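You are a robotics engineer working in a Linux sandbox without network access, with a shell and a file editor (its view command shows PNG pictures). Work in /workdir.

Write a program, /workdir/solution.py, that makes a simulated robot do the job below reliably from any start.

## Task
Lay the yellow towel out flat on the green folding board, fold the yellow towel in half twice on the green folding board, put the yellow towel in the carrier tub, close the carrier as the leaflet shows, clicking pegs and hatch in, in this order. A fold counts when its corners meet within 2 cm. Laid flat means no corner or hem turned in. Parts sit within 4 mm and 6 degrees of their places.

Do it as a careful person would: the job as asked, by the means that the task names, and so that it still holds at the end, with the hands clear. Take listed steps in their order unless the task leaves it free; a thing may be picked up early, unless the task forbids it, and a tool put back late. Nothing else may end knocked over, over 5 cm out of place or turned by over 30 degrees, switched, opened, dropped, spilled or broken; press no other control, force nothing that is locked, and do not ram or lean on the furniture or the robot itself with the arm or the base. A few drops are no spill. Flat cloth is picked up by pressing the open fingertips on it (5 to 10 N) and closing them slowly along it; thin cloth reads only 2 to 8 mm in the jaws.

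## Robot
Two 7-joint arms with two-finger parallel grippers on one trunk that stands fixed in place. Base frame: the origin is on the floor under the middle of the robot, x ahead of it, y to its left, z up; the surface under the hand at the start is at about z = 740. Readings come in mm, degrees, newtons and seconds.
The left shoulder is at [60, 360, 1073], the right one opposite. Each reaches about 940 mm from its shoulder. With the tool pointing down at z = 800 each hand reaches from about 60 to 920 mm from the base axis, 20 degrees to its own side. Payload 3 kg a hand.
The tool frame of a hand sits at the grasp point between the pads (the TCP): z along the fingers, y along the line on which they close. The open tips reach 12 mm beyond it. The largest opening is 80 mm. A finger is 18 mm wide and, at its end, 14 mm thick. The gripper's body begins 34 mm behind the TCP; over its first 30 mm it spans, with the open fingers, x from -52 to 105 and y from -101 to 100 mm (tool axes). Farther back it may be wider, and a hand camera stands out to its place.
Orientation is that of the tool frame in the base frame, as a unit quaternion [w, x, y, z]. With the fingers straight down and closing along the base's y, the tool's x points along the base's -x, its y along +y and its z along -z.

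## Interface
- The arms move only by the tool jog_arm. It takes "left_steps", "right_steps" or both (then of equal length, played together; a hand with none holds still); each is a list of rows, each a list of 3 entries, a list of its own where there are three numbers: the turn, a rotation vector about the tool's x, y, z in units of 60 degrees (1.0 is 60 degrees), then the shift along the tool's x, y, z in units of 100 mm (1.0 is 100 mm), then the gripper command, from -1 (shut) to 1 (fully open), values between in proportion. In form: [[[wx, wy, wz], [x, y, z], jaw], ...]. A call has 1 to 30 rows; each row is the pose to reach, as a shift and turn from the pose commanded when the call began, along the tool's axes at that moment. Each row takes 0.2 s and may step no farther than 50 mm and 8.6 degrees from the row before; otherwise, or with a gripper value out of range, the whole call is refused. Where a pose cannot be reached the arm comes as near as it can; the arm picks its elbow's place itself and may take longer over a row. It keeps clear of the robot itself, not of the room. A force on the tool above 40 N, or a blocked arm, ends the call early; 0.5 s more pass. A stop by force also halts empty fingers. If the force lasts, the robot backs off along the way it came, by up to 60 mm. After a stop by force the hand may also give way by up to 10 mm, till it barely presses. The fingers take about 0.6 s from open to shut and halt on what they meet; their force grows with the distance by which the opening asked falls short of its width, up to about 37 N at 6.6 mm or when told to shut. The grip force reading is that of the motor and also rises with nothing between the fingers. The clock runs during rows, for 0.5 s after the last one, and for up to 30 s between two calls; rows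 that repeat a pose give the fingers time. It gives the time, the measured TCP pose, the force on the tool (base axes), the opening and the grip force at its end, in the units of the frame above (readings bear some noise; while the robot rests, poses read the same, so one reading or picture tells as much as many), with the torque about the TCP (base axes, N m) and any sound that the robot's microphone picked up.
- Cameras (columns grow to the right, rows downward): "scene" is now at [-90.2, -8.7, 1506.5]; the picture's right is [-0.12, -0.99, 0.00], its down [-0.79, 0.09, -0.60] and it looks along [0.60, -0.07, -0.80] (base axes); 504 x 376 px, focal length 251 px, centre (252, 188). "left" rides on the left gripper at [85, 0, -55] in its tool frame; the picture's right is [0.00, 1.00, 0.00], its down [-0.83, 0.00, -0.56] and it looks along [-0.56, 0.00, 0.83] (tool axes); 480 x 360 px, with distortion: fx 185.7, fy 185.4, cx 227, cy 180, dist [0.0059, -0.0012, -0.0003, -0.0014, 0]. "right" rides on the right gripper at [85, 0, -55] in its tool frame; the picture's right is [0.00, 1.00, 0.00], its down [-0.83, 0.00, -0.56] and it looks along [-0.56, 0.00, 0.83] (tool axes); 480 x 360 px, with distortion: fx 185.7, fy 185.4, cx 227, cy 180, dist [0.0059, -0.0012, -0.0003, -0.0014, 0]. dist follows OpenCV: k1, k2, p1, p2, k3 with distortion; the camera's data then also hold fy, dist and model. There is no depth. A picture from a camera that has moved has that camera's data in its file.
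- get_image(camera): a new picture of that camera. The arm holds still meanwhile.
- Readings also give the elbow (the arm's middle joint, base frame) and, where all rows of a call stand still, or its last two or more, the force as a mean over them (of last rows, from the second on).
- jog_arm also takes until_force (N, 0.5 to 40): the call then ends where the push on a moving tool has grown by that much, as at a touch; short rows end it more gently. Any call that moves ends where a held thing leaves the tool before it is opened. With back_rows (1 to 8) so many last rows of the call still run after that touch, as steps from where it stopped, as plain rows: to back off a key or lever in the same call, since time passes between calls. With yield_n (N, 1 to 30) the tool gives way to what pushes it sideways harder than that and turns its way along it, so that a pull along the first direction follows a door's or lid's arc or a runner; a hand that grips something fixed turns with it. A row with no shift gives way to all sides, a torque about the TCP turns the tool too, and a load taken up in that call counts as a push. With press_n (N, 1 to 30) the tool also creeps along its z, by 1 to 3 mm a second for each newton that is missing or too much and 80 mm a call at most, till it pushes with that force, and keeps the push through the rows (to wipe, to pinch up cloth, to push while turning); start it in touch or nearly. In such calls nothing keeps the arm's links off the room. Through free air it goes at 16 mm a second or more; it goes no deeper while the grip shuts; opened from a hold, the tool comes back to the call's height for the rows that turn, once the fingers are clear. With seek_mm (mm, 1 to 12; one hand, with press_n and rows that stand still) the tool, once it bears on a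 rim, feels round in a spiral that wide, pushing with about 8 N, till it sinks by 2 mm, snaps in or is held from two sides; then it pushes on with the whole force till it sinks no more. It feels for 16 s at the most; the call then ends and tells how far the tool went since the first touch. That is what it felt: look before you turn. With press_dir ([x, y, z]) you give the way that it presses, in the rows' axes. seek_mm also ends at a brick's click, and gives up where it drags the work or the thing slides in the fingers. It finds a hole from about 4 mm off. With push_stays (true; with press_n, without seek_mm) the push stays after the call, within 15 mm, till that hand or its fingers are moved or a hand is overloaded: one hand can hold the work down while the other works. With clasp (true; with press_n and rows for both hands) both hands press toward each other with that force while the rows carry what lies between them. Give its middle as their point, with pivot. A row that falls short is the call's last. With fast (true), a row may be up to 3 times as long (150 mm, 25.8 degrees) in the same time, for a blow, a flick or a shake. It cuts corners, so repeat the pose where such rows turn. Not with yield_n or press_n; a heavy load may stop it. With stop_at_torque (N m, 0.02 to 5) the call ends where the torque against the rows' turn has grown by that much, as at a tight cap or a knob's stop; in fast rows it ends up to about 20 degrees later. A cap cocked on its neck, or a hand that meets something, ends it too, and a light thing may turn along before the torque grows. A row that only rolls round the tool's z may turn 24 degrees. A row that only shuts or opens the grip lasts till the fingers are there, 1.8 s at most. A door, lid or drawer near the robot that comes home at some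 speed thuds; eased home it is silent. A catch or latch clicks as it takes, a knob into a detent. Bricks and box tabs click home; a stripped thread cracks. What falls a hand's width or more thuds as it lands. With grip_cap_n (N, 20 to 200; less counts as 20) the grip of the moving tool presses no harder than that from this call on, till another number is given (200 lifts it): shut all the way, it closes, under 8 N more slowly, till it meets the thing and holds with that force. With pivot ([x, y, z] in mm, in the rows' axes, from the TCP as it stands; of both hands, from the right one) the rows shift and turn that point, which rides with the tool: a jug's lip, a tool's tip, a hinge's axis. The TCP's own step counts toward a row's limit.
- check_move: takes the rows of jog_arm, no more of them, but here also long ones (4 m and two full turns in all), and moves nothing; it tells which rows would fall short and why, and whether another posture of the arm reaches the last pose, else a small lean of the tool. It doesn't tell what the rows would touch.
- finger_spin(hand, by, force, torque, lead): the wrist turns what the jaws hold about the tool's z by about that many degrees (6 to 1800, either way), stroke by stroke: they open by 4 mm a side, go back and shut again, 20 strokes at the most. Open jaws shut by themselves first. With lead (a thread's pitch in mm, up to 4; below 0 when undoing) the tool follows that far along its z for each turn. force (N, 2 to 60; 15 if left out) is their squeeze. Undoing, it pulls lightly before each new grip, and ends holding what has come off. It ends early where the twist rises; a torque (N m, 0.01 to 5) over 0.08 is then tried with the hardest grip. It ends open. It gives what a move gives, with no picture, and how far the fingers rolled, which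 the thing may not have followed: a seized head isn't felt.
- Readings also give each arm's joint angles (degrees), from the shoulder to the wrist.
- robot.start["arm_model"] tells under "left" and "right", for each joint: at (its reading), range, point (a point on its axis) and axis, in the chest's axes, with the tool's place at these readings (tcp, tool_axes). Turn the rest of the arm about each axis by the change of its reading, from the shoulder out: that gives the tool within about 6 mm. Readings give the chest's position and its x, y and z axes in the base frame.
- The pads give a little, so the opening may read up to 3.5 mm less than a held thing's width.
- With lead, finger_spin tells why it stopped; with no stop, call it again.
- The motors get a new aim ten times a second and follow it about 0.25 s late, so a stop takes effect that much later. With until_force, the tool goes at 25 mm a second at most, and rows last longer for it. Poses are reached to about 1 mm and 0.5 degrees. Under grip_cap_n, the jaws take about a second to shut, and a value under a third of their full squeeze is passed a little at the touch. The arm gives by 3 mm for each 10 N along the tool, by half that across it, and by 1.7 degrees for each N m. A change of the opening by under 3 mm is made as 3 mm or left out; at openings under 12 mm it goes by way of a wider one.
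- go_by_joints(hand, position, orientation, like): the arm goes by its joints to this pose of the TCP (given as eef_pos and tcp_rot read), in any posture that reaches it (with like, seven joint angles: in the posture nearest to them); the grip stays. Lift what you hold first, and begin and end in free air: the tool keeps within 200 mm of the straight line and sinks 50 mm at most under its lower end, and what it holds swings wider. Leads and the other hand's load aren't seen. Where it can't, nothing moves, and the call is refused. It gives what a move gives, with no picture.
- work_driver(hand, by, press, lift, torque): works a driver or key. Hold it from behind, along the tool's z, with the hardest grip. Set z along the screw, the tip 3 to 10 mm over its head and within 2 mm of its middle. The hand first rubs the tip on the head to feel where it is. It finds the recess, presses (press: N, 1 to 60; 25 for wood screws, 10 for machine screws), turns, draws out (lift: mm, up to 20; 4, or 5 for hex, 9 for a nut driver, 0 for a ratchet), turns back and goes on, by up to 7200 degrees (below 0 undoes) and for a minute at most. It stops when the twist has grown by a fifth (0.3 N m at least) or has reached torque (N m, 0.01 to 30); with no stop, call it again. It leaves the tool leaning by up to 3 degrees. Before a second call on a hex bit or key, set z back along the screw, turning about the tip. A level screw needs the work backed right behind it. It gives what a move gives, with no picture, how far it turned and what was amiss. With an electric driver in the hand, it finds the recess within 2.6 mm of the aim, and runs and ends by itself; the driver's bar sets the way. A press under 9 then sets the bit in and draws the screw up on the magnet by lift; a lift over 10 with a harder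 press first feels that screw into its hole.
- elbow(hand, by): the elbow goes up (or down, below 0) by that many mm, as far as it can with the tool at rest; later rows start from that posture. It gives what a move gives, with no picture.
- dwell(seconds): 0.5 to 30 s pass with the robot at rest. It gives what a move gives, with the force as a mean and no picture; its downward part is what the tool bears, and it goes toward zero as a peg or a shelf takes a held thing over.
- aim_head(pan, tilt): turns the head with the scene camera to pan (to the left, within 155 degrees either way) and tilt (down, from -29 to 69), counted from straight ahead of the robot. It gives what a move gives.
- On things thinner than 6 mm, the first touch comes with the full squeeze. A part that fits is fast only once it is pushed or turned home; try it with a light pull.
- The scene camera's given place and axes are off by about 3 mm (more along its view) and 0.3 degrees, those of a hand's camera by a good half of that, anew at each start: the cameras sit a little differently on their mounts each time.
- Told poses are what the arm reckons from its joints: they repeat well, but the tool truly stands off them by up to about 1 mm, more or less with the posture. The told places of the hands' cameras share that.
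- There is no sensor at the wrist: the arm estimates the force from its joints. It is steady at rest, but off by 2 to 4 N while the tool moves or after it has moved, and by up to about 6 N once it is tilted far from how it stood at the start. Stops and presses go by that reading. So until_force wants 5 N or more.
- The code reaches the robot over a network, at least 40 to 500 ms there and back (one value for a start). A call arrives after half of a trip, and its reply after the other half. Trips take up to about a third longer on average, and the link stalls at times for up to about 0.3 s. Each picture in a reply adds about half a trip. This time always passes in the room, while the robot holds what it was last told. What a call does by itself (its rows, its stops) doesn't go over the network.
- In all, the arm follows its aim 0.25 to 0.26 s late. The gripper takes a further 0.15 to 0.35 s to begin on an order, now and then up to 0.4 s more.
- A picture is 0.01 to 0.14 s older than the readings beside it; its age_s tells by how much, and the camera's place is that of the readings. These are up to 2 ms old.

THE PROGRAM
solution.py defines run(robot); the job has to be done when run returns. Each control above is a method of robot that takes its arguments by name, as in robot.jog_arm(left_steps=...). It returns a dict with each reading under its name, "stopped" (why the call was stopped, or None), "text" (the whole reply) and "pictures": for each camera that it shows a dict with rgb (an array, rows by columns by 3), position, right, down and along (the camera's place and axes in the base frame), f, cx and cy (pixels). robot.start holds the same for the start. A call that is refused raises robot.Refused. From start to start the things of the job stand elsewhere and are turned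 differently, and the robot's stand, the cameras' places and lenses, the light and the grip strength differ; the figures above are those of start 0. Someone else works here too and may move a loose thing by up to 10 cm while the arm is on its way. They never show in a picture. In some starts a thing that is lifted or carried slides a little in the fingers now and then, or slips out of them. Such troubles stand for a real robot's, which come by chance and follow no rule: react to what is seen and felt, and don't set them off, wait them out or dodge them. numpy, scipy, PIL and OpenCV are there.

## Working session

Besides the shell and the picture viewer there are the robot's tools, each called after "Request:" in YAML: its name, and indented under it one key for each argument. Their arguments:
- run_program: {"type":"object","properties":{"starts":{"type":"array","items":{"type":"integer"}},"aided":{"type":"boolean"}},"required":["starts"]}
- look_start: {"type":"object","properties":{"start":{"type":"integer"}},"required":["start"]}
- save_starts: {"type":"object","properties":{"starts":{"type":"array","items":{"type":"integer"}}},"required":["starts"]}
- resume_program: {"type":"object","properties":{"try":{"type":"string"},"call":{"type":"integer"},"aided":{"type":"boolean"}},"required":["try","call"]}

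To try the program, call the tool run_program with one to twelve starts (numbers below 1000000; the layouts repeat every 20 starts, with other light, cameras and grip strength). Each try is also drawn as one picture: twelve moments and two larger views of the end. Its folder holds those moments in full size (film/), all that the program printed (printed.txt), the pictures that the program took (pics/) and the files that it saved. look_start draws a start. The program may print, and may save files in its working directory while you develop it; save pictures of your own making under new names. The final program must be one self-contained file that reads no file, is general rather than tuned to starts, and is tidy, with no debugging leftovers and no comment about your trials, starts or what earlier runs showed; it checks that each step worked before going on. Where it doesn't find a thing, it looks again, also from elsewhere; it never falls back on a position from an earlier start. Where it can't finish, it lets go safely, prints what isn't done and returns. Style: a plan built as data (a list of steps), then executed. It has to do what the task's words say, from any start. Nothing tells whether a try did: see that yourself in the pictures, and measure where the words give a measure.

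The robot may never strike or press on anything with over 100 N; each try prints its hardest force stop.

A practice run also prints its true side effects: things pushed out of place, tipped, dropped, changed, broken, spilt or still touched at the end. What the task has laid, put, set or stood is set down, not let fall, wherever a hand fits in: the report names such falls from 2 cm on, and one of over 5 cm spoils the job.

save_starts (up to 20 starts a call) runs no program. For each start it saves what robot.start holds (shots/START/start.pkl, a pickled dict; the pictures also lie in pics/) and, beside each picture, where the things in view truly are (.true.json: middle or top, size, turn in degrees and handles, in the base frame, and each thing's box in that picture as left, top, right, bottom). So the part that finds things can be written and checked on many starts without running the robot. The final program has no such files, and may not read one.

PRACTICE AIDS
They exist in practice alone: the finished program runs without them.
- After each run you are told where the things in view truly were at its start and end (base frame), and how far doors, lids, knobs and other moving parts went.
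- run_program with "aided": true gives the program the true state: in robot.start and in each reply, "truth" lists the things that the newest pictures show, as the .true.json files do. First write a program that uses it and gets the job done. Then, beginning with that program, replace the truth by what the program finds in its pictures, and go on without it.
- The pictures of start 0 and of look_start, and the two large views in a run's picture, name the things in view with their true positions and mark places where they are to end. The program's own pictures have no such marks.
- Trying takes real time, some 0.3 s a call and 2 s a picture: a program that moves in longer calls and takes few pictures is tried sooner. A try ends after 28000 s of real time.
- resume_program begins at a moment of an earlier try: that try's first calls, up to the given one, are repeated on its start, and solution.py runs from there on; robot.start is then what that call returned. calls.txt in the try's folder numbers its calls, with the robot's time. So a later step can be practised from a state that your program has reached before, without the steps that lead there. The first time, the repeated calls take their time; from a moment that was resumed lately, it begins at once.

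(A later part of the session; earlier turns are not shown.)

Request:
run_program:
  starts: [40,42,45,47,48,49,52,53,55,56,57,58]
  aided: true

```text
start 40: the program ran to its end; ended at 412 s after 186 calls; force stops 0; side effects: none; picture: runs/038_start40/film.png
truly, at the start (base frame, mm): yellow towel middle [444.0, 5.0, 764.0], its own corners [[580.0, -128.0, 759.0], [565.0, 176.0, 759.0], [404.0, 37.0, 764.0], [322.0, -129.0, 759.0]], 77% lying open; green folding board top [422.0, -27.0, 756.0], turned 90.0 degrees; carrier tub top [448.0, 328.0, 744.0], turned -90.0 degrees; carrier cover middle [465.0, -421.0, 795.0], turned 179.0 degrees; drinking bottle middle [643.0, 28.0, 757.0], turned 43.0 degrees; cover peg middle [653.0, 325.0, 750.0], turned 34.0 degrees; cover peg middle [649.0, 112.0, 750.0], turned 96.0 degrees; feeding hatch middle [657.0, -285.0, 776.0], turned 102.0 degrees; peg block middle [635.0, 213.0, 751.0], turned -90.0 degrees; carrier tub middle [448.0, 328.0, 771.0], turned -90.0 degrees; bottle block middle [650.0, -253.0, 757.0], turned -78.0 degrees; leaflet middle [813.0, 35.0, 873.0], turned -90.0 degrees; green folding board middle [422.0, -27.0, 748.0], turned -90.0 degrees
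truly, at the end (base frame, mm): yellow towel middle [454.0, 330.0, 760.0], its own corners [[368.0, 264.0, 752.0], [414.0, 266.0, 747.0], [373.0, 256.0, 747.0], [352.0, 295.0, 752.0]], 27% lying open; green folding board top [422.0, -27.0, 756.0], turned 91.0 degrees; carrier tub top [448.0, 328.0, 744.0], turned -90.0 degrees; carrier cover middle [393.0, -405.0, 795.0], turned 177.0 degrees; drinking bottle middle [643.0, 28.0, 757.0], turned 43.0 degrees; cover peg middle [653.0, 325.0, 750.0], turned 34.0 degrees; cover peg middle [649.0, 112.0, 750.0], turned 96.0 degrees; feeding hatch middle [657.0, -285.0, 776.0], turned 102.0 degrees; carrier tub middle [448.0, 328.0, 771.0], turned -90.0 degrees; peg block middle [635.0, 213.0, 751.0], turned -90.0 degrees; green folding board middle [422.0, -27.0, 748.0], turned -89.0 degrees; leaflet middle [813.0, 35.0, 873.0], turned -90.0 degrees
truly, parts that move: door lever turns from 0 (shut) to 40 (open) degrees: -0 at the start, -0 to -0 on the way, -0 at the end

start 42: the program ran to its end; ended at 407 s after 201 calls; force stops 0; side effects: none; picture: runs/038_start42/film.png
truly, at the start (base frame, mm): yellow towel middle [579.0, 70.0, 764.0], its own corners [[714.0, -64.0, 759.0], [702.0, 240.0, 759.0], [539.0, 103.0, 764.0], [456.0, -63.0, 759.0]], 78% lying open; green folding board top [588.0, 98.0, 756.0], turned 90.0 degrees; carrier tub top [598.0, 428.0, 744.0], turned -90.0 degrees; carrier cover middle [598.0, -237.0, 795.0], turned -90.0 degrees; drinking bottle middle [780.0, 149.0, 757.0], turned 172.0 degrees; cover peg middle [837.0, 356.0, 750.0], turned -93.0 degrees; cover peg middle [813.0, 236.0, 750.0], turned -111.0 degrees; feeding hatch middle [791.0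, -150.0, 776.0], turned 93.0 degrees; carrier tub middle [598.0, 428.0, 771.0], turned -90.0 degrees; green folding board middle [588.0, 98.0, 748.0], turned -90.0 degrees; bottle block middle [790.0, -117.0, 757.0], turned -87.0 degrees; peg block middle [785.0, 313.0, 751.0], turned -90.0 degrees
truly, at the end (base frame, mm): yellow towel middle [595.0, 434.0, 760.0], its own corners [[671.0, 499.0, 769.0], [668.0, 494.0, 747.0], [671.0, 510.0, 753.0], [687.0, 492.0, 759.0]], 26% lying open; green folding board top [588.0, 98.0, 756.0], turned 90.0 degrees; carrier tub top [598.0, 428.0, 744.0], turned -90.0 degrees; carrier cover middle [566.0, -281.0, 795.0], turned -89.0 degrees; drinking bottle middle [780.0, 149.0, 757.0], turned 172.0 degrees; cover peg middle [837.0, 356.0, 750.0], turned -93.0 degrees; feeding hatch middle [791.0, -150.0, 776.0], turned 93.0 degrees; carrier tub middle [598.0, 428.0, 771.0], turned -90.0 degrees; peg block middle [785.0, 313.0, 751.0], turned -90.0 degrees; green folding board middle [588.0, 98.0, 748.0], turned -90.0 degrees

start 45: the program ran to its end; ended at 314 s after 149 calls; force stops 0; side effects: none; picture: runs/038_start45/film.png
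truly, at the start (base frame, mm): yellow towel middle [594.0, 105.0, 764.0], its own corners [[730.0, -28.0, 759.0], [715.0, 277.0, 759.0], [554.0, 137.0, 764.0], [472.0, -29.0, 759.0]], 77% lying open; green folding board top [588.0, 98.0, 756.0], turned 90.0 degrees; carrier tub top [598.0, 428.0, 744.0], turned -90.0 degrees; carrier cover middle [615.0, -294.0, 795.0], turned 4.0 degrees; drinking bottle middle [777.0, 82.0, 757.0], turned -165.0 degrees; cover peg middle [819.0, 425.0, 750.0], turned -57.0 degrees; cover peg middle [803.0, -1.0, 750.0], turned -20.0 degrees; feeding hatch middle [790.0, -156.0, 776.0], turned 92.0 degrees; carrier tub middle [598.0, 428.0, 771.0], turned -90.0 degrees; bottle block middle [789.0, -123.0, 757.0], turned -88.0 degrees; peg block middle [785.0, 313.0, 751.0], turned -90.0 degrees; green folding board middle [588.0, 98.0, 748.0], turned -90.0 degrees
truly, at the end (base frame, mm): yellow towel middle [597.0, 425.0, 760.0], its own corners [[675.0, 496.0, 762.0], [658.0, 474.0, 747.0], [653.0, 514.0, 748.0], [685.0, 481.0, 760.0]], 27% lying open; green folding board top [588.0, 98.0, 756.0], turned 90.0 degrees; carrier tub top [598.0, 428.0, 744.0], turned -90.0 degrees; carrier cover middle [615.0, -294.0, 795.0], turned 4.0 degrees; drinking bottle middle [777.0, 82.0, 757.0], turned -165.0 degrees; cover peg middle [819.0, 425.0, 750.0], turned -57.0 degrees; feeding hatch middle [790.0, -156.0, 776.0], turned 92.0 degrees; carrier tub middle [598.0, 428.0, 771.0], turned -90.0 degrees; peg block middle [785.0, 313.0, 751.0], turned -90.0 degrees; green folding board middle [588.0, 98.0, 748.0], turned -90.0 degrees

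start 47: the program ran to its end; ended at 358 s after 172 calls; force stops 0; side effects: none; picture: runs/038_start47/film.png
truly, at the start (base frame, mm): yellow towel middle [544.0, 105.0, 764.0], its own corners [[680.0, -28.0, 759.0], [665.0, 276.0, 759.0], [504.0, 137.0, 764.0], [422.0, -29.0, 759.0]], 77% lying open; green folding board top [526.0, 98.0, 756.0], turned 89.0 degrees; carrier tub top [548.0, 428.0, 744.0], turned -90.0 degrees; carrier cover middle [616.0, -346.0, 795.0], turned -83.0 degrees; drinking bottle middle [783.0, 76.0, 757.0], turned -34.0 degrees; cover peg middle [781.0, 198.0, 750.0], turned -135.0 degrees; cover peg middle [772.0, 418.0, 750.0], turned 138.0 degrees; feeding hatch middle [764.0, -99.0, 776.0], turned 103.0 degrees; carrier tub middle [548.0, 428.0, 771.0], turned -90.0 degrees; green folding board middle [526.0, 98.0, 748.0], turned -91.0 degrees; peg block middle [735.0, 313.0, 751.0], turned -90.0 degrees
truly, at the end (base frame, mm): yellow towel middle [535.0, 426.0, 757.0], its own corners [[615.0, 496.0, 764.0], [612.0, 479.0, 747.0], [607.0, 497.0, 753.0], [628.0, 481.0, 759.0]], 27% lying open; green folding board top [526.0, 98.0, 756.0], turned 89.0 degrees; carrier tub top [548.0, 428.0, 744.0], turned -90.0 degrees; carrier cover middle [616.0, -346.0, 795.0], turned -83.0 degrees; drinking bottle middle [783.0, 76.0, 757.0], turned -34.0 degrees; cover peg middle [772.0, 418.0, 750.0], turned 138.0 degrees; feeding hatch middle [764.0, -99.0, 776.0], turned 103.0 degrees; carrier tub middle [548.0, 428.0, 771.0], turned -90.0 degrees; peg block middle [735.0, 313.0, 751.0], turned -90.0 degrees; green folding board middle [526.0, 98.0, 748.0], turned -91.0 degrees; leaflet middle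 [920.0, 111.0, 873.0], turned -91.0 degrees

start 48: the program ran to its end; ended at 421 s after 204 calls; force stops 0; side effects: none; picture: runs/038_start48/film.png
truly, at the start (base frame, mm): yellow towel middle [435.0, 110.0, 764.0], its own corners [[575.0, -18.0, 759.0], [550.0, 286.0, 759.0], [394.0, 141.0, 764.0], [317.0, -28.0, 759.0]], 77% lying open; green folding board top [438.0, 98.0, 756.0], turned 90.0 degrees; carrier tub top [448.0, 428.0, 744.0], turned -90.0 degrees; carrier cover middle [437.0, -243.0, 795.0], turned -91.0 degrees; drinking bottle middle [635.0, -87.0, 790.0], turned -90.0 degrees; cover peg middle [702.0, 370.0, 750.0], turned -170.0 degrees; cover peg middle [649.0, 187.0, 750.0], turned -170.0 degrees; feeding hatch middle [635.0, -158.0, 776.0], turned 90.0 degrees; carrier tub middle [448.0, 428.0, 771.0], turned -90.0 degrees; bottle block middle [635.0, -125.0, 757.0], turned -90.0 degrees; peg block middle [635.0, 313.0, 751.0], turned -90.0 degrees; leaflet middle [802.0, 29.0, 873.0], turned -95.0 degrees; green folding board middle [438.0, 98.0, 748.0], turned -90.0 degrees
truly, at the end (base frame, mm): yellow towel middle [441.0, 427.0, 758.0], its own corners [[515.0, 499.0, 759.0], [501.0, 481.0, 746.0], [514.0, 510.0, 750.0], [536.0, 482.0, 753.0]], 27% lying open; green folding board top [438.0, 98.0, 756.0], turned 90.0 degrees; carrier tub top [448.0, 428.0, 744.0], turned -90.0 degrees; carrier cover middle [435.0, -289.0, 795.0], turned -91.0 degrees; drinking bottle middle [635.0, -87.0, 790.0], turned -90.0 degrees; cover peg middle [702.0, 370.0, 750.0], turned -170.0 degrees; cover peg middle [649.0, 187.0, 750.0], turned -170.0 degrees; feeding hatch middle [635.0, -158.0, 776.0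], turned 90.0 degrees; carrier tub middle [448.0, 428.0, 771.0], turned -90.0 degrees; peg block middle [635.0, 313.0, 751.0], turned -90.0 degrees; green folding board middle [438.0, 98.0, 748.0], turned -90.0 degrees

start 49: the program ran to its end; ended at 450 s after 204 calls; force stops 0; side effects: none; picture: runs/038_start49/film.png
truly, at the start (base frame, mm): yellow towel middle [433.0, -56.0, 764.0], its own corners [[570.0, -188.0, 759.0], [553.0, 117.0, 759.0], [393.0, -24.0, 764.0], [312.0, -191.0, 759.0]], 77% lying open; green folding board top [434.0, -47.0, 756.0], turned 89.0 degrees; carrier tub top [448.0, 278.0, 744.0], turned -90.0 degrees; carrier cover middle [445.0, -463.0, 795.0], turned -88.0 degrees; drinking bottle middle [634.0, -127.0, 757.0], turned 137.0 degrees; cover peg middle [639.0, -17.0, 750.0], turned 143.0 degrees; cover peg middle [668.0, 57.0, 750.0], turned -6.0 degrees; feeding hatch middle [638.0, -294.0, 776.0], turned 92.0 degrees; bottle block middle [637.0, -261.0, 757.0], turned -88.0 degrees; peg block middle [635.0, 163.0, 751.0], turned -90.0 degrees; carrier tub middle [448.0, 278.0, 771.0], turned -90.0 degrees; leaflet middle [819.0, -79.0, 873.0], turned -90.0 degrees; green folding board middle [434.0, -47.0, 748.0], turned -91.0 degrees
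truly, at the end (base frame, mm): yellow towel middle [457.0, 277.0, 757.0], its own corners [[371.0, 205.0, 758.0], [392.0, 227.0, 747.0], [376.0, 203.0, 747.0], [359.0, 224.0, 751.0]], 28% lying open; green folding board top [434.0, -47.0, 756.0], turned 89.0 degrees; carrier tub top [448.0, 278.0, 744.0], turned -90.0 degrees; carrier cover middle [445.0, -463.0, 795.0], turned -88.0 degrees; drinking bottle middle [634.0, -127.0, 757.0], turned 137.0 degrees; cover peg middle [639.0, -17.0, 750.0], turned 143.0 degrees; feeding hatch middle [638.0, -294.0, 776.0], turned 92.0 degrees; carrier tub middle [448.0, 278.0, 771.0], turned -90.0 degrees; peg block middle [635.0, 163.0, 751.0], turned -90.0 degrees; green folding board middle [434.0, -47.0, 748.0], turned -91.0 degrees
truly, parts that move: door lever turns from 0 (shut) to 40 (open) degrees: -0 at the start, -0 to -0 on the way, -0 at the end

start 52: the program ran to its end; ended at 360 s after 170 calls; force stops 0; side effects: none; picture: runs/038_start52/film.png
truly, at the start (base frame, mm): yellow towel middle [594.0, 55.0, 764.0], its own corners [[730.0, -78.0, 759.0], [715.0, 226.0, 759.0], [554.0, 87.0, 764.0], [472.0, -79.0, 759.0]], 77% lying open; green folding board top [569.0, 47.0, 756.0], turned 90.0 degrees; carrier tub top [598.0, 378.0, 744.0], turned -90.0 degrees; carrier cover middle [594.0, -311.0, 795.0], turned -88.0 degrees; drinking bottle middle [766.0, 85.0, 757.0], turned -18.0 degrees; cover peg middle [833.0, 81.0, 750.0], turned 85.0 degrees; cover peg middle [849.0, 354.0, 750.0], turned 71.0 degrees; feeding hatch middle [807.0, -169.0, 776.0], turned 90.0 degrees; carrier tub middle [598.0, 378.0, 771.0], turned -90.0 degrees; peg block middle [785.0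, 263.0, 751.0], turned -90.0 degrees; green folding board middle [569.0, 47.0, 748.0], turned -90.0 degrees; bottle block middle [807.0, -136.0, 757.0], turned -90.0 degrees
truly, at the end (base frame, mm): yellow towel middle [584.0, 379.0, 758.0], its own corners [[653.0, 453.0, 765.0], [661.0, 433.0, 747.0], [680.0, 444.0, 756.0], [670.0, 435.0, 759.0]], 27% lying open; green folding board top [569.0, 47.0, 756.0], turned 90.0 degrees; carrier tub top [598.0, 378.0, 744.0], turned -90.0 degrees; carrier cover middle [594.0, -311.0, 795.0], turned -88.0 degrees; drinking bottle middle [766.0, 85.0, 757.0], turned -18.0 degrees; cover peg middle [833.0, 81.0, 750.0], turned 85.0 degrees; cover peg middle [849.0, 354.0, 750.0], turned 71.0 degrees; feeding hatch middle [807.0, -169.0, 776.0], turned 90.0 degrees; carrier tub middle [598.0, 378.0, 771.0], turned -90.0 degrees; peg block middle [785.0, 263.0, 751.0], turned -90.0 degrees; green folding board middle [569.0, 47.0, 748.0], turned -90.0 degrees; leaflet middle [968.0, 54.0, 873.0], turned -93.0 degrees

start 53: the program ran to its end; ended at 399 s after 163 calls; force stops 0; side effects: none; picture: runs/038_start53/film.png
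truly, at the start (base frame, mm): yellow towel middle [437.0, -14.0, 764.0], its own corners [[574.0, -146.0, 759.0], [557.0, 158.0, 759.0], [397.0, 18.0, 764.0], [316.0, -149.0, 759.0]], 78% lying open; green folding board top [433.0, 7.0, 756.0], turned 89.0 degrees; carrier tub top [448.0, 328.0, 744.0], turned -90.0 degrees; carrier cover middle [435.0, -385.0, 795.0], turned 175.0 degrees; drinking bottle middle [640.0, -365.0, 757.0], turned -96.0 degrees; cover peg middle [665.0, 61.0, 750.0], turned -74.0 degrees; cover peg middle [638.0, -62.0, 750.0], turned -62.0 degrees; feeding hatch middle [647.0, -241.0, 776.0], turned 94.0 degrees; bottle block middle [644.0, -208.0, 757.0], turned -86.0 degrees; peg block middle [635.0, 213.0, 751.0], turned -90.0 degrees; carrier tub middle [448.0, 328.0, 771.0], turned -90.0 degrees; green folding board middle [433.0, 7.0, 748.0], turned -91.0 degrees; leaflet middle [813.0, -38.0, 873.0], turned -86.0 degrees
truly, at the end (base frame, mm): yellow towel middle [453.0, 333.0, 757.0], its own corners [[370.0, 260.0, 757.0], [391.0, 287.0, 746.0], [376.0, 268.0, 747.0], [360.0, 275.0, 753.0]], 27% lying open; green folding board top [433.0, 7.0, 756.0], turned 89.0 degrees; carrier tub top [448.0, 328.0, 744.0], turned -90.0 degrees; carrier cover middle [435.0, -385.0, 795.0], turned 175.0 degrees; drinking bottle middle [640.0, -365.0, 757.0], turned -96.0 degrees; cover peg middle [665.0, 61.0, 750.0], turned -74.0 degrees; feeding hatch middle [647.0, -241.0, 776.0], turned 94.0 degrees; carrier tub middle [448.0, 328.0, 771.0], turned -90.0 degrees; peg block middle [635.0, 213.0, 751.0], turned -90.0 degrees; green folding board middle [433.0, 7.0, 748.0], turned -91.0 degrees
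truly, parts that move: door lever turns from 0 (shut) to 40 (open) degrees: -0 at the start, -0 to -0 on the way, -0 at the end

start 55: the program ran to its end; ended at 358 s after 167 calls; force stops 0; side effects: none; picture: runs/038_start55/film.png
truly, at the start (base frame, mm): yellow towel middle [435.0, -76.0, 764.0], its own corners [[565.0, -215.0, 759.0], [562.0, 90.0, 759.0], [396.0, -42.0, 764.0], [307.0, -206.0, 759.0]], 76% lying open; green folding board top [438.0, -102.0, 756.0], turned 90.0 degrees; carrier tub top [448.0, 228.0, 744.0], turned -90.0 degrees; carrier cover middle [430.0, -466.0, 795.0], turned -90.0 degrees; drinking bottle middle [630.0, -101.0, 757.0], turned 175.0 degrees; cover peg middle [641.0, 229.0, 750.0], turned -73.0 degrees; cover peg middle [636.0, -13.0, 750.0], turned -28.0 degrees; feeding hatch middle [635.0, -350.0, 776.0], turned 90.0 degrees; bottle block middle [635.0, -317.0, 757.0], turned -90.0 degrees; peg block middle [635.0, 113.0, 751.0], turned -90.0 degrees; carrier tub middle [448.0, 228.0, 771.0], turned -90.0 degrees; leaflet middle [799.0, -202.0, 873.0], turned -85.0 degrees; green folding board middle [438.0, -102.0, 748.0], turned -90.0 degrees
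truly, at the end (base frame, mm): yellow towel middle [437.0, 229.0, 757.0], its own corners [[511.0, 300.0, 766.0], [513.0, 287.0, 747.0], [532.0, 295.0, 755.0], [524.0, 284.0, 761.0]], 27% lying open; green folding board top [438.0, -102.0, 756.0], turned 90.0 degrees; carrier tub top [449.0, 230.0, 744.0], turned -90.0 degrees; carrier cover middle [430.0, -466.0, 795.0], turned -90.0 degrees; drinking bottle middle [630.0, -101.0, 757.0], turned 175.0 degrees; cover peg middle [641.0, 229.0, 750.0], turned -73.0 degrees; cover peg middle [636.0, -13.0, 750.0], turned -28.0 degrees; feeding hatch middle [635.0, -350.0, 776.0], turned 90.0 degrees; carrier tub middle [449.0, 230.0, 771.0], turned -90.0 degrees; peg block middle [635.0, 113.0, 751.0], turned -90.0 degrees; green folding board middle [438.0, -102.0, 748.0], turned -90.0 degrees
truly, parts that move: door lever turns from 0 (shut) to 40 (open) degrees: -0 at the start, -0 to -0 on the way, -0 at the end

start 56: the program ran to its end; ended at 361 s after 174 calls; force stops 0; side effects: none; picture: runs/038_start56/film.png
truly, at the start (base frame, mm): yellow towel middle [499.0, -77.0, 764.0], its own corners [[635.0, -210.0, 759.0], [620.0, 95.0, 759.0], [459.0, -45.0, 764.0], [378.0, -211.0, 759.0]], 78% lying open; green folding board top [482.0, -107.0, 756.0], turned 89.0 degrees; carrier tub top [498.0, 228.0, 744.0], turned -90.0 degrees; carrier cover middle [493.0, -453.0, 795.0], turned -91.0 degrees; drinking bottle middle [734.0, -164.0, 757.0], turned -4.0 degrees; cover peg middle [710.0, -73.0, 750.0], turned 44.0 degrees; cover peg middle [692.0, 22.0, 750.0], turned -47.0 degrees; feeding hatch middle [685.0, -350.0, 776.0], turned 90.0 degrees; carrier tub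 middle [498.0, 228.0, 771.0], turned -90.0 degrees; green folding board middle [482.0, -107.0, 748.0], turned -91.0 degrees; peg block middle [685.0, 113.0, 751.0], turned -90.0 degrees; bottle block middle [685.0, -317.0, 757.0], turned -90.0 degrees; leaflet middle [849.0, -30.0, 873.0], turned -90.0 degrees
truly, at the end (base frame, mm): yellow towel middle [492.0, 230.0, 758.0], its own corners [[571.0, 294.0, 766.0], [579.0, 278.0, 747.0], [575.0, 299.0, 754.0], [586.0, 278.0, 759.0]], 26% lying open; green folding board top [483.0, -107.0, 756.0], turned 89.0 degrees; carrier tub top [498.0, 228.0, 744.0], turned -90.0 degrees; carrier cover middle [524.0, -522.0, 795.0], turned -91.0 degrees; drinking bottle middle [734.0, -164.0, 757.0], turned -4.0 degrees; cover peg middle [710.0, -73.0, 750.0], turned 44.0 degrees; cover peg middle [692.0, 22.0, 750.0], turned -47.0 degrees; feeding hatch middle [685.0, -350.0, 776.0], turned 90.0 degrees; carrier tub middle [498.0, 228.0, 771.0], turned -90.0 degrees; peg block middle [685.0, 113.0, 751.0], turned -90.0 degrees; green folding board middle [483.0, -107.0, 748.0], turned -91.0 degrees; leaflet middle [849.0, -30.0, 873.0], turned -90.0 degrees
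truly, parts that move: door lever turns from 0 (shut) to 40 (open) degrees: -0 at the start, -0 to -0 on the way, -0 at the end

start 57: the program ran to its end; ended at 378 s after 175 calls; force stops 0; side effects: none; picture: runs/038_start57/film.png
truly, at the start (base frame, mm): yellow towel middle [432.0, -8.0, 764.0], its own corners [[563.0, -146.0, 759.0], [558.0, 159.0, 759.0], [392.0, 25.0, 764.0], [305.0, -138.0, 759.0]], 77% lying open; green folding board top [419.0, 1.0, 756.0], turned 91.0 degrees; carrier tub top [448.0, 328.0, 744.0], turned -90.0 degrees; carrier cover middle [430.0, -334.0, 795.0], turned -91.0 degrees; drinking bottle middle [728.0, -260.0, 757.0], turned 53.0 degrees; cover peg middle [619.0, -55.0, 750.0], turned 20.0 degrees; cover peg middle [628.0, 2.0, 750.0], turned -57.0 degrees; feeding hatch middle [635.0, -250.0, 776.0], turned 90.0 degrees; carrier tub middle [448.0, 328.0, 771.0], turned -90.0 degrees; peg block middle [635.0, 213.0, 751.0], turned -90.0 degrees; bottle block middle [635.0, -217.0, 757.0], turned -90.0 degrees; green folding board middle [419.0, 1.0, 748.0], turned -89.0 degrees; leaflet middle [818.0, 33.0, 873.0], turned -88.0 degrees
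truly, at the end (base frame, mm): yellow towel middle [453.0, 336.0, 757.0], its own corners [[367.0, 271.0, 764.0], [388.0, 283.0, 747.0], [385.0, 267.0, 753.0], [350.0, 284.0, 753.0]], 27% lying open; green folding board top [419.0, 1.0, 756.0], turned 91.0 degrees; carrier tub top [448.0, 328.0, 744.0], turned -90.0 degrees; carrier cover middle [428.0, -382.0, 795.0], turned -91.0 degrees; drinking bottle middle [728.0, -260.0, 757.0], turned 53.0 degrees; cover peg middle [619.0, -55.0, 750.0], turned 20.0 degrees; cover peg middle [628.0, 2.0, 750.0], turned -57.0 degrees; feeding hatch middle [635.0, -250.0, 776.0], turned 90.0 degrees; carrier tub middle [448.0, 328.0, 771.0], turned -90.0 degrees; peg block middle [635.0, 213.0, 751.0], turned -90.0 degrees; green folding board middle [419.0, 1.0, 748.0], turned -89.0 degrees; leaflet middle [818.0, 33.0, 873.0], turned -88.0 degrees
truly, parts that move: door lever turns from 0 (shut) to 40 (open) degrees: -0 at the start, -0 to -0 on the way, -0 at the end

start 58: the program ran to its end; ended at 394 s after 186 calls; force stops 0; side effects: none; picture: runs/038_start58/film.png
truly, at the start (base frame, mm): yellow towel middle [490.0, 47.0, 764.0], its own corners [[628.0, -84.0, 759.0], [608.0, 221.0, 759.0], [449.0, 79.0, 764.0], [371.0, -89.0, 759.0]], 77% lying open; green folding board top [478.0, 46.0, 756.0], turned 91.0 degrees; carrier tub top [498.0, 378.0, 744.0], turned -90.0 degrees; carrier cover middle [498.0, -287.0, 795.0], turned -90.0 degrees; drinking bottle middle [687.0, 53.0, 757.0], turned -3.0 degrees; cover peg middle [670.0, 173.0, 750.0], turned -178.0 degrees; cover peg middle [743.0, 284.0, 750.0], turned -67.0 degrees; feeding hatch middle [721.0, -207.0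, 776.0], turned 56.0 degrees; carrier tub middle [498.0, 378.0, 771.0], turned -90.0 degrees; bottle block middle [739.0, -180.0, 757.0], turned -124.0 degrees; peg block middle [685.0, 263.0, 751.0], turned -90.0 degrees; green folding board middle [478.0, 46.0, 748.0], turned -89.0 degrees; leaflet middle [874.0, 134.0, 873.0], turned -89.0 degrees
truly, at the end (base frame, mm): yellow towel middle [490.0, 373.0, 758.0], its own corners [[578.0, 442.0, 756.0], [540.0, 432.0, 747.0], [565.0, 450.0, 748.0], [582.0, 427.0, 751.0]], 26% lying open; green folding board top [478.0, 46.0, 756.0], turned 91.0 degrees; carrier tub top [498.0, 378.0, 744.0], turned -90.0 degrees; carrier cover middle [469.0, -360.0, 795.0], turned -90.0 degrees; drinking bottle middle [687.0, 53.0, 757.0], turned -3.0 degrees; cover peg middle [670.0, 173.0, 750.0], turned -178.0 degrees; cover peg middle [743.0, 284.0, 750.0], turned -67.0 degrees; feeding hatch middle [721.0, -207.0, 776.0], turned 56.0 degrees; carrier tub middle [498.0, 378.0, 771.0], turned -90.0 degrees; peg block middle [685.0, 263.0, 751.0], turned -90.0 degrees; green folding board middle [478.0, 46.0, 748.0], turned -89.0 degrees; leaflet middle [874.0, 134.0, 873.0], turned -89.0 degrees
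truly, parts that move: door lever turns from 0 (shut) to 40 (open) degrees: -0 at the start, -0 to -0 on the way, -0 at the end
```

```bash
cd /workdir/dev; for d in ../runs/038_start*; do echo "== $d"; grep -E "VARIANT|TROUBLE|TRUE4|SNAP|STOW|^== (put|bring the corners of the second)" $d/log.txt | cut -c1-150; done
```

```text
== ../runs/038_start40
VARIANT 54.0
== bring the corners of the second fold together 131
   TRUE4 BL [413,168,759] TL [-8,0,8] TR [9,11,15] BR [6,-4,20] GAP 20.2
   TRUE4 BL [412,168,759] TL [-11,-1,8] TR [1,9,16] BR [-5,-6,20] GAP 16.2
== put the towel in the tub 156
   TRUE4 BL [412,168,759] TL [-11,-1,8] TR [1,9,16] BR [-5,-6,20] GAP 16.2
STOW 153.1 [370.1,326.,917.1] [503.2,326.5,777.] right [13.9,-0.6,-99.]
SNAP shut
   TRUE4 BL [412,169,759] TL [-11,-1,8] TR [2,8,15] BR [-4,-6,19] GAP 15.8
SNAP high
   TRUE4 BL [404,103,839] TL [-10,16,4] TR [20,43,-2] BR [-4,44,26] GAP 47.4
   TRUE4 BL [405,262,829] TL [-21,-9,2] TR [-48,26,-6] BR [-44,1,22] GAP 54.6
SNAP laid
   TRUE4 BL [414,266,747] TL [-41,-10,0] TR [-60,29,5] BR [-41,-3,6] GAP 66.6
   TRUE4 BL [414,266,747] TL [-41,-10,0] TR [-62,29,5] BR [-46,-2,5] GAP 68.4
== ../runs/038_start42
VARIANT 62.0
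== bring the corners of the second fold together 156
   TRUE4 BL [524,287,759] TL [-14,-2,6] TR [0,9,16] BR [0,-6,22] GAP 17.8
   TRUE4 BL [524,287,759] TL [-21,-2,5] TR [-8,9,15] BR [-11,-6,22] GAP 21.1
== put the towel in the tub 175
   TRUE4 BL [524,287,759] TL [-21,-2,5] TR [-8,9,15] BR [-11,-6,22] GAP 21.1
STOW 147.3 [677.7,426.8,911.3] [550.4,426.3,777.] left [0.,0.,-100.]
SNAP shut
   TRUE4 BL [524,288,759] TL [-21,-3,5] TR [-8,7,13] BR [-11,-8,22] GAP 21.2
SNAP high
   TRUE4 BL [513,245,846] TL [-17,1,13] TR [-4,39,6] BR [-7,42,27] GAP 42.6
   TRUE4 BL [682,489,836] TL [7,19,15] TR [31,1,7] BR [34,7,30] GAP 34.7
SNAP laid
   TRUE4 BL [668,494,747] TL [3,16,6] TR [18,-2,12] BR [2,4,20] GAP 23.4
   TRUE4 BL [668,494,747] TL [3,16,6] TR [19,-2,12] BR [3,5,22] GAP 24.1
== ../runs/038_start45
VARIANT 62.0
== bring the corners of the second fold together 104
   TRUE4 BL [522,287,759] TL [-14,0,8] TR [1,6,14] BR [-1,-7,19] GAP 16.2
   TRUE4 BL [522,287,759] TL [-19,-1,7] TR [-4,5,15] BR [-10,-8,19] GAP 19.0
== put the towel in the tub 123
   TRUE4 BL [522,287,759] TL [-19,-1,7] TR [-4,5,15] BR [-10,-8,19] GAP 19.0
STOW 148.9 [679.,428.2,912.9] [550.1,427.6,777.] left [0.,0.,-100.]
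SNAP shut
   TRUE4 BL [522,288,759] TL [-19,-1,7] TR [-4,4,14] BR [-9,-10,19] GAP 19.0
SNAP high
   TRUE4 BL [529,235,825] TL [-32,45,37] TR [-10,49,27] BR [-24,54,51] GAP 59.1
   TRUE4 BL [654,477,818] TL [44,33,38] TR [45,7,26] BR [55,22,51] GAP 59.2
SNAP laid
   TRUE4 BL [657,474,747] TL [-6,40,1] TR [23,8,14] BR [9,22,15] GAP 43.2
   TRUE4 BL [658,474,747] TL [-5,40,1] TR [27,7,13] BR [17,22,15] GAP 46.0
== ../runs/038_start47
VARIANT 70.0
== bring the corners of the second fold together 122
   TRUE4 BL [462,289,759] TL [-16,-3,7] TR [3,11,14] BR [2,-5,19] GAP 23.6
   TRUE4 BL [462,289,759] TL [-18,-5,7] TR [-3,8,14] BR [-10,-9,18] GAP 19.8
== put the towel in the tub 146
   TRUE4 BL [462,289,759] TL [-18,-5,7] TR [-3,8,14] BR [-10,-9,18] GAP 19.8
STOW 141.9 [627.8,428.2,905.9] [505.9,428.2,777.] left [0.,0.,-100.]
SNAP shut
   TRUE4 BL [462,289,759] TL [-17,-5,7] TR [-2,7,14] BR [-11,-14,17] GAP 22.8
SNAP high
   TRUE4 BL [464,253,844] TL [-16,20,12] TR [-3,31,7] BR [-22,41,39] GAP 46.5
   TRUE4 BL [617,480,836] TL [17,16,12] TR [24,1,5] BR [34,20,37] GAP 39.4
SNAP laid
   TRUE4 BL [611,479,747] TL [-4,18,6] TR [17,3,12] BR [4,16,19] GAP 25.8
   TRUE4 BL [612,479,747] TL [-5,18,6] TR [16,2,12] BR [3,17,17] GAP 26.4
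== ../runs/038_start48
VARIANT 62.0
== bring the corners of the second fold together 154
   TRUE4 BL [430,286,759] TL [-9,-3,13] TR [7,7,15] BR [4,-7,19] GAP 18.9
   TRUE4 BL [430,286,759] TL [-11,-3,13] TR [3,7,16] BR [-4,-6,20] GAP 17.2
== put the towel in the tub 178
   TRUE4 BL [430,286,759] TL [-11,-3,13] TR [3,7,16] BR [-4,-6,20] GAP 17.2
STOW 150.5 [527.,426.,914.5] [396.5,426.2,777.] left [0.,0.,-100.]
SNAP shut
   TRUE4 BL [429,286,759] TL [-11,-4,13] TR [3,5,15] BR [-3,-10,19] GAP 16.6
SNAP high
   TRUE4 BL [434,241,833] TL [-31,11,38] TR [-5,45,28] BR [-17,47,51] GAP 50.0
   TRUE4 BL [514,481,821] TL [-1,25,32] TR [41,2,23] BR [39,18,49] GAP 47.9
SNAP laid
   TRUE4 BL [500,481,747] TL [10,28,6] TR [33,-1,9] BR [11,15,15] GAP 37.0
   TRUE4 BL [501,481,746] TL [13,29,4] TR [35,1,7] BR [14,18,13] GAP 35.6
== ../runs/038_start49
VARIANT 54.0
== bring the corners of the second fold together 148
   TRUE4 BL [432,146,759] TL [-15,-1,5] TR [3,10,12] BR [-1,-4,18] GAP 21.1
   TRUE4 BL [432,146,759] TL [-21,-3,4] TR [-7,8,12] BR [-12,-7,18] GAP 21.2
== put the towel in the tub 173
   TRUE4 BL [432,146,759] TL [-21,-3,4] TR [-7,8,12] BR [-12,-7,18] GAP 21.2
STOW 151.9 [368.6,276.2,915.9] [500.5,275.7,777.] right [0.,0.,-100.]
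SNAP shut
   TRUE4 BL [432,147,759] TL [-21,-3,4] TR [-7,7,12] BR [-12,-10,17] GAP 21.2
SNAP high
   TRUE4 BL [428,88,835] TL [-21,8,9] TR [-6,27,10] BR [-23,33,36] GAP 40.2
   TRUE4 BL [388,223,822] TL [-20,-21,9] TR [-33,-1,7] BR [-43,-19,35] GAP 47.0
SNAP laid
   TRUE4 BL [393,227,747] TL [-17,-24,0] TR [-34,-3,4] BR [-22,-22,11] GAP 34.1
   TRUE4 BL [392,227,747] TL [-16,-24,0] TR [-33,-3,4] BR [-21,-22,11] GAP 33.1
== ../runs/038_start52
VARIANT 54.0
== bring the corners of the second fold together 120
   TRUE4 BL [496,237,759] TL [-14,-2,9] TR [3,1,14] BR [1,-12,19] GAP 18.0
   TRUE4 BL [496,237,759] TL [-14,-1,8] TR [2,1,14] BR [-5,-11,19] GAP 16.1
== put the towel in the tub 144
   TRUE4 BL [496,237,759] TL [-14,-1,8] TR [2,1,14] BR [-5,-11,19] GAP 16.1
STOW 161.8 [682.1,378.5,925.8] [540.4,378.,777.] left [0.,0.,-100.]
SNAP shut
   TRUE4 BL [496,238,759] TL [-14,-2,8] TR [2,-5,14] BR [-7,-22,18] GAP 23.1
SNAP high
   TRUE4 BL [496,189,839] TL [-12,16,8] TR [0,26,20] BR [-15,30,45] GAP 33.5
   TRUE4 BL [665,435,830] TL [17,10,5] TR [24,0,20] BR [35,15,47] GAP 38.1
SNAP laid
   TRUE4 BL [661,433,747] TL [19,11,9] TR [9,2,12] BR [-8,20,18] GAP 28.5
   TRUE4 BL [661,433,747] TL [19,11,9] TR [9,2,12] BR [-8,20,18] GAP 28.5
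== ../runs/038_start53
VARIANT 70.0
== bring the corners of the second fold together 108
   TRUE4 BL [428,197,759] TL [-16,-3,7] TR [-2,3,13] BR [1,-8,19] GAP 17.7
   TRUE4 BL [427,197,759] TL [-18,-4,6] TR [-5,1,13] BR [-10,-12,19] GAP 18.4
== put the towel in the tub 132
   TRUE4 BL [427,197,759] TL [-18,-4,6] TR [-5,1,13] BR [-10,-12,19] GAP 18.4
STOW 142.0 [365.3,327.,906.] [487.3,327.,777.] right [13.9,-0.2,-99.]
SNAP shut
   TRUE4 BL [428,198,759] TL [-19,-4,6] TR [-6,0,13] BR [-11,-17,20] GAP 20.2
SNAP high
   TRUE4 BL [431,155,841] TL [-11,29,11] TR [-6,40,15] BR [-19,51,44] GAP 54.4
   TRUE4 BL [375,286,829] TL [-24,-13,10] TR [-28,-10,14] BR [-43,-22,43] GAP 48.3
SNAP laid
   TRUE4 BL [391,287,747] TL [-15,-19,1] TR [-29,-13,7] BR [-12,-27,11] GAP 31.8
   TRUE4 BL [391,287,746] TL [-15,-19,1] TR [-31,-12,7] BR [-21,-27,11] GAP 34.2
== ../runs/038_start55
VARIANT 54.0
== bring the corners of the second fold together 116
   TRUE4 BL [440,97,759] TL [-10,2,9] TR [-1,-3,15] BR [-1,-14,20] GAP 18.4
   TRUE4 BL [440,97,759] TL [-11,2,8] TR [-4,-3,15] BR [-9,-15,19] GAP 17.5
== put the towel in the tub 136
   TRUE4 BL [440,97,759] TL [-11,2,8] TR [-4,-3,15] BR [-9,-15,19] GAP 17.5
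STOW 163.9 [533.7,229.5,927.9] [389.8,229.3,777.] right [0.,0.,-100.]
SNAP shut
   TRUE4 BL [440,98,759] TL [-11,3,8] TR [-4,-6,14] BR [-10,-21,20] GAP 24.0
SNAP high
   TRUE4 BL [438,57,839] TL [-15,24,11] TR [-1,33,25] BR [-18,40,52] GAP 43.9
   TRUE4 BL [517,287,831] TL [21,10,6] TR [36,-2,22] BR [41,17,52] GAP 44.4
SNAP laid
   TRUE4 BL [513,287,747] TL [19,8,9] TR [11,-3,15] BR [-3,11,20] GAP 22.2
   TRUE4 BL [513,287,747] TL [19,8,8] TR [11,-3,14] BR [-2,13,19] GAP 21.6
== ../runs/038_start56
VARIANT 70.0
== bring the corners of the second fold together 128
   TRUE4 BL [445,85,759] TL [-15,-2,8] TR [3,3,13] BR [1,-9,18] GAP 18.7
   TRUE4 BL [445,85,759] TL [-17,-2,7] TR [-4,2,13] BR [-10,-10,18] GAP 17.1
== put the towel in the tub 145
   TRUE4 BL [445,85,759] TL [-17,-2,7] TR [-4,2,13] BR [-10,-10,18] GAP 17.1
STOW 139.5 [578.5,230.,903.5] [459.,229.8,777.] right [0.,0.,-100.]
SNAP shut
   TRUE4 BL [445,86,759] TL [-17,-2,7] TR [-4,1,13] BR [-10,-14,18] GAP 17.2
SNAP high
   TRUE4 BL [446,44,841] TL [-14,22,10] TR [-1,37,13] BR [-13,46,37] GAP 47.8
   TRUE4 BL [575,283,831] TL [15,14,11] TR [23,-3,12] BR [35,8,35] GAP 35.9
SNAP laid
   TRUE4 BL [578,278,747] TL [-4,21,7] TR [7,0,12] BR [-8,15,19] GAP 23.7
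   TRUE4 BL [579,278,747] TL [-4,21,7] TR [7,0,12] BR [-8,16,19] GAP 23.7
== ../runs/038_start57
VARIANT 62.0
== bring the corners of the second fold together 137
   TRUE4 BL [417,196,759] TL [-15,-2,10] TR [-4,10,14] BR [-9,-5,19] GAP 16.3
== put the towel in the tub 145
   TRUE4 BL [417,196,759] TL [-15,-2,10] TR [-4,10,14] BR [-9,-5,19] GAP 16.3
STOW 148.3 [366.7,328.4,912.3] [495.,328.8,777.] right [13.9,-0.8,-99.]
SNAP shut
   TRUE4 BL [418,196,759] TL [-15,-1,10] TR [-5,10,14] BR [-9,-6,19] GAP 16.5
SNAP high
   TRUE4 BL [414,157,849] TL [-6,24,9] TR [-3,35,3] BR [-10,38,25] GAP 39.3
   TRUE4 BL [379,280,837] TL [-27,-7,9] TR [-34,-5,3] BR [-40,-10,25] GAP 41.2
SNAP laid
   TRUE4 BL [388,283,747] TL [-2,-16,6] TR [-38,1,5] BR [-21,-11,17] GAP 39.8
   TRUE4 BL [388,283,747] TL [-3,-16,6] TR [-38,1,6] BR [-21,-12,17] GAP 38.9
== ../runs/038_start58
VARIANT 54.0
== bring the corners of the second fold together 135
   TRUE4 BL [440,235,759] TL [-14,-2,8] TR [-4,9,15] BR [-1,-5,19] GAP 14.9
   TRUE4 BL [440,235,759] TL [-17,-3,7] TR [-8,7,14] BR [-9,-8,19] GAP 17.3
== put the towel in the tub 160
   TRUE4 BL [440,235,759] TL [-17,-3,7] TR [-8,7,14] BR [-9,-8,19] GAP 17.3
STOW 156.3 [579.2,379.,920.3] [442.9,378.1,777.] left [0.,0.,-100.]
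SNAP shut
   TRUE4 BL [440,236,759] TL [-17,-4,7] TR [-8,7,15] BR [-8,-8,19] GAP 17.5
SNAP high
   TRUE4 BL [438,159,842] TL [-19,21,7] TR [-3,46,3] BR [-17,50,29] GAP 52.8
   TRUE4 BL [539,430,830] TL [23,20,7] TR [43,1,2] BR [45,15,26] GAP 47.4
SNAP laid
   TRUE4 BL [540,432,747] TL [24,18,1] TR [42,-5,5] BR [32,12,12] GAP 42.3
   TRUE4 BL [540,432,747] TL [25,18,1] TR [42,-5,4] BR [38,10,9] GAP 42.3
```

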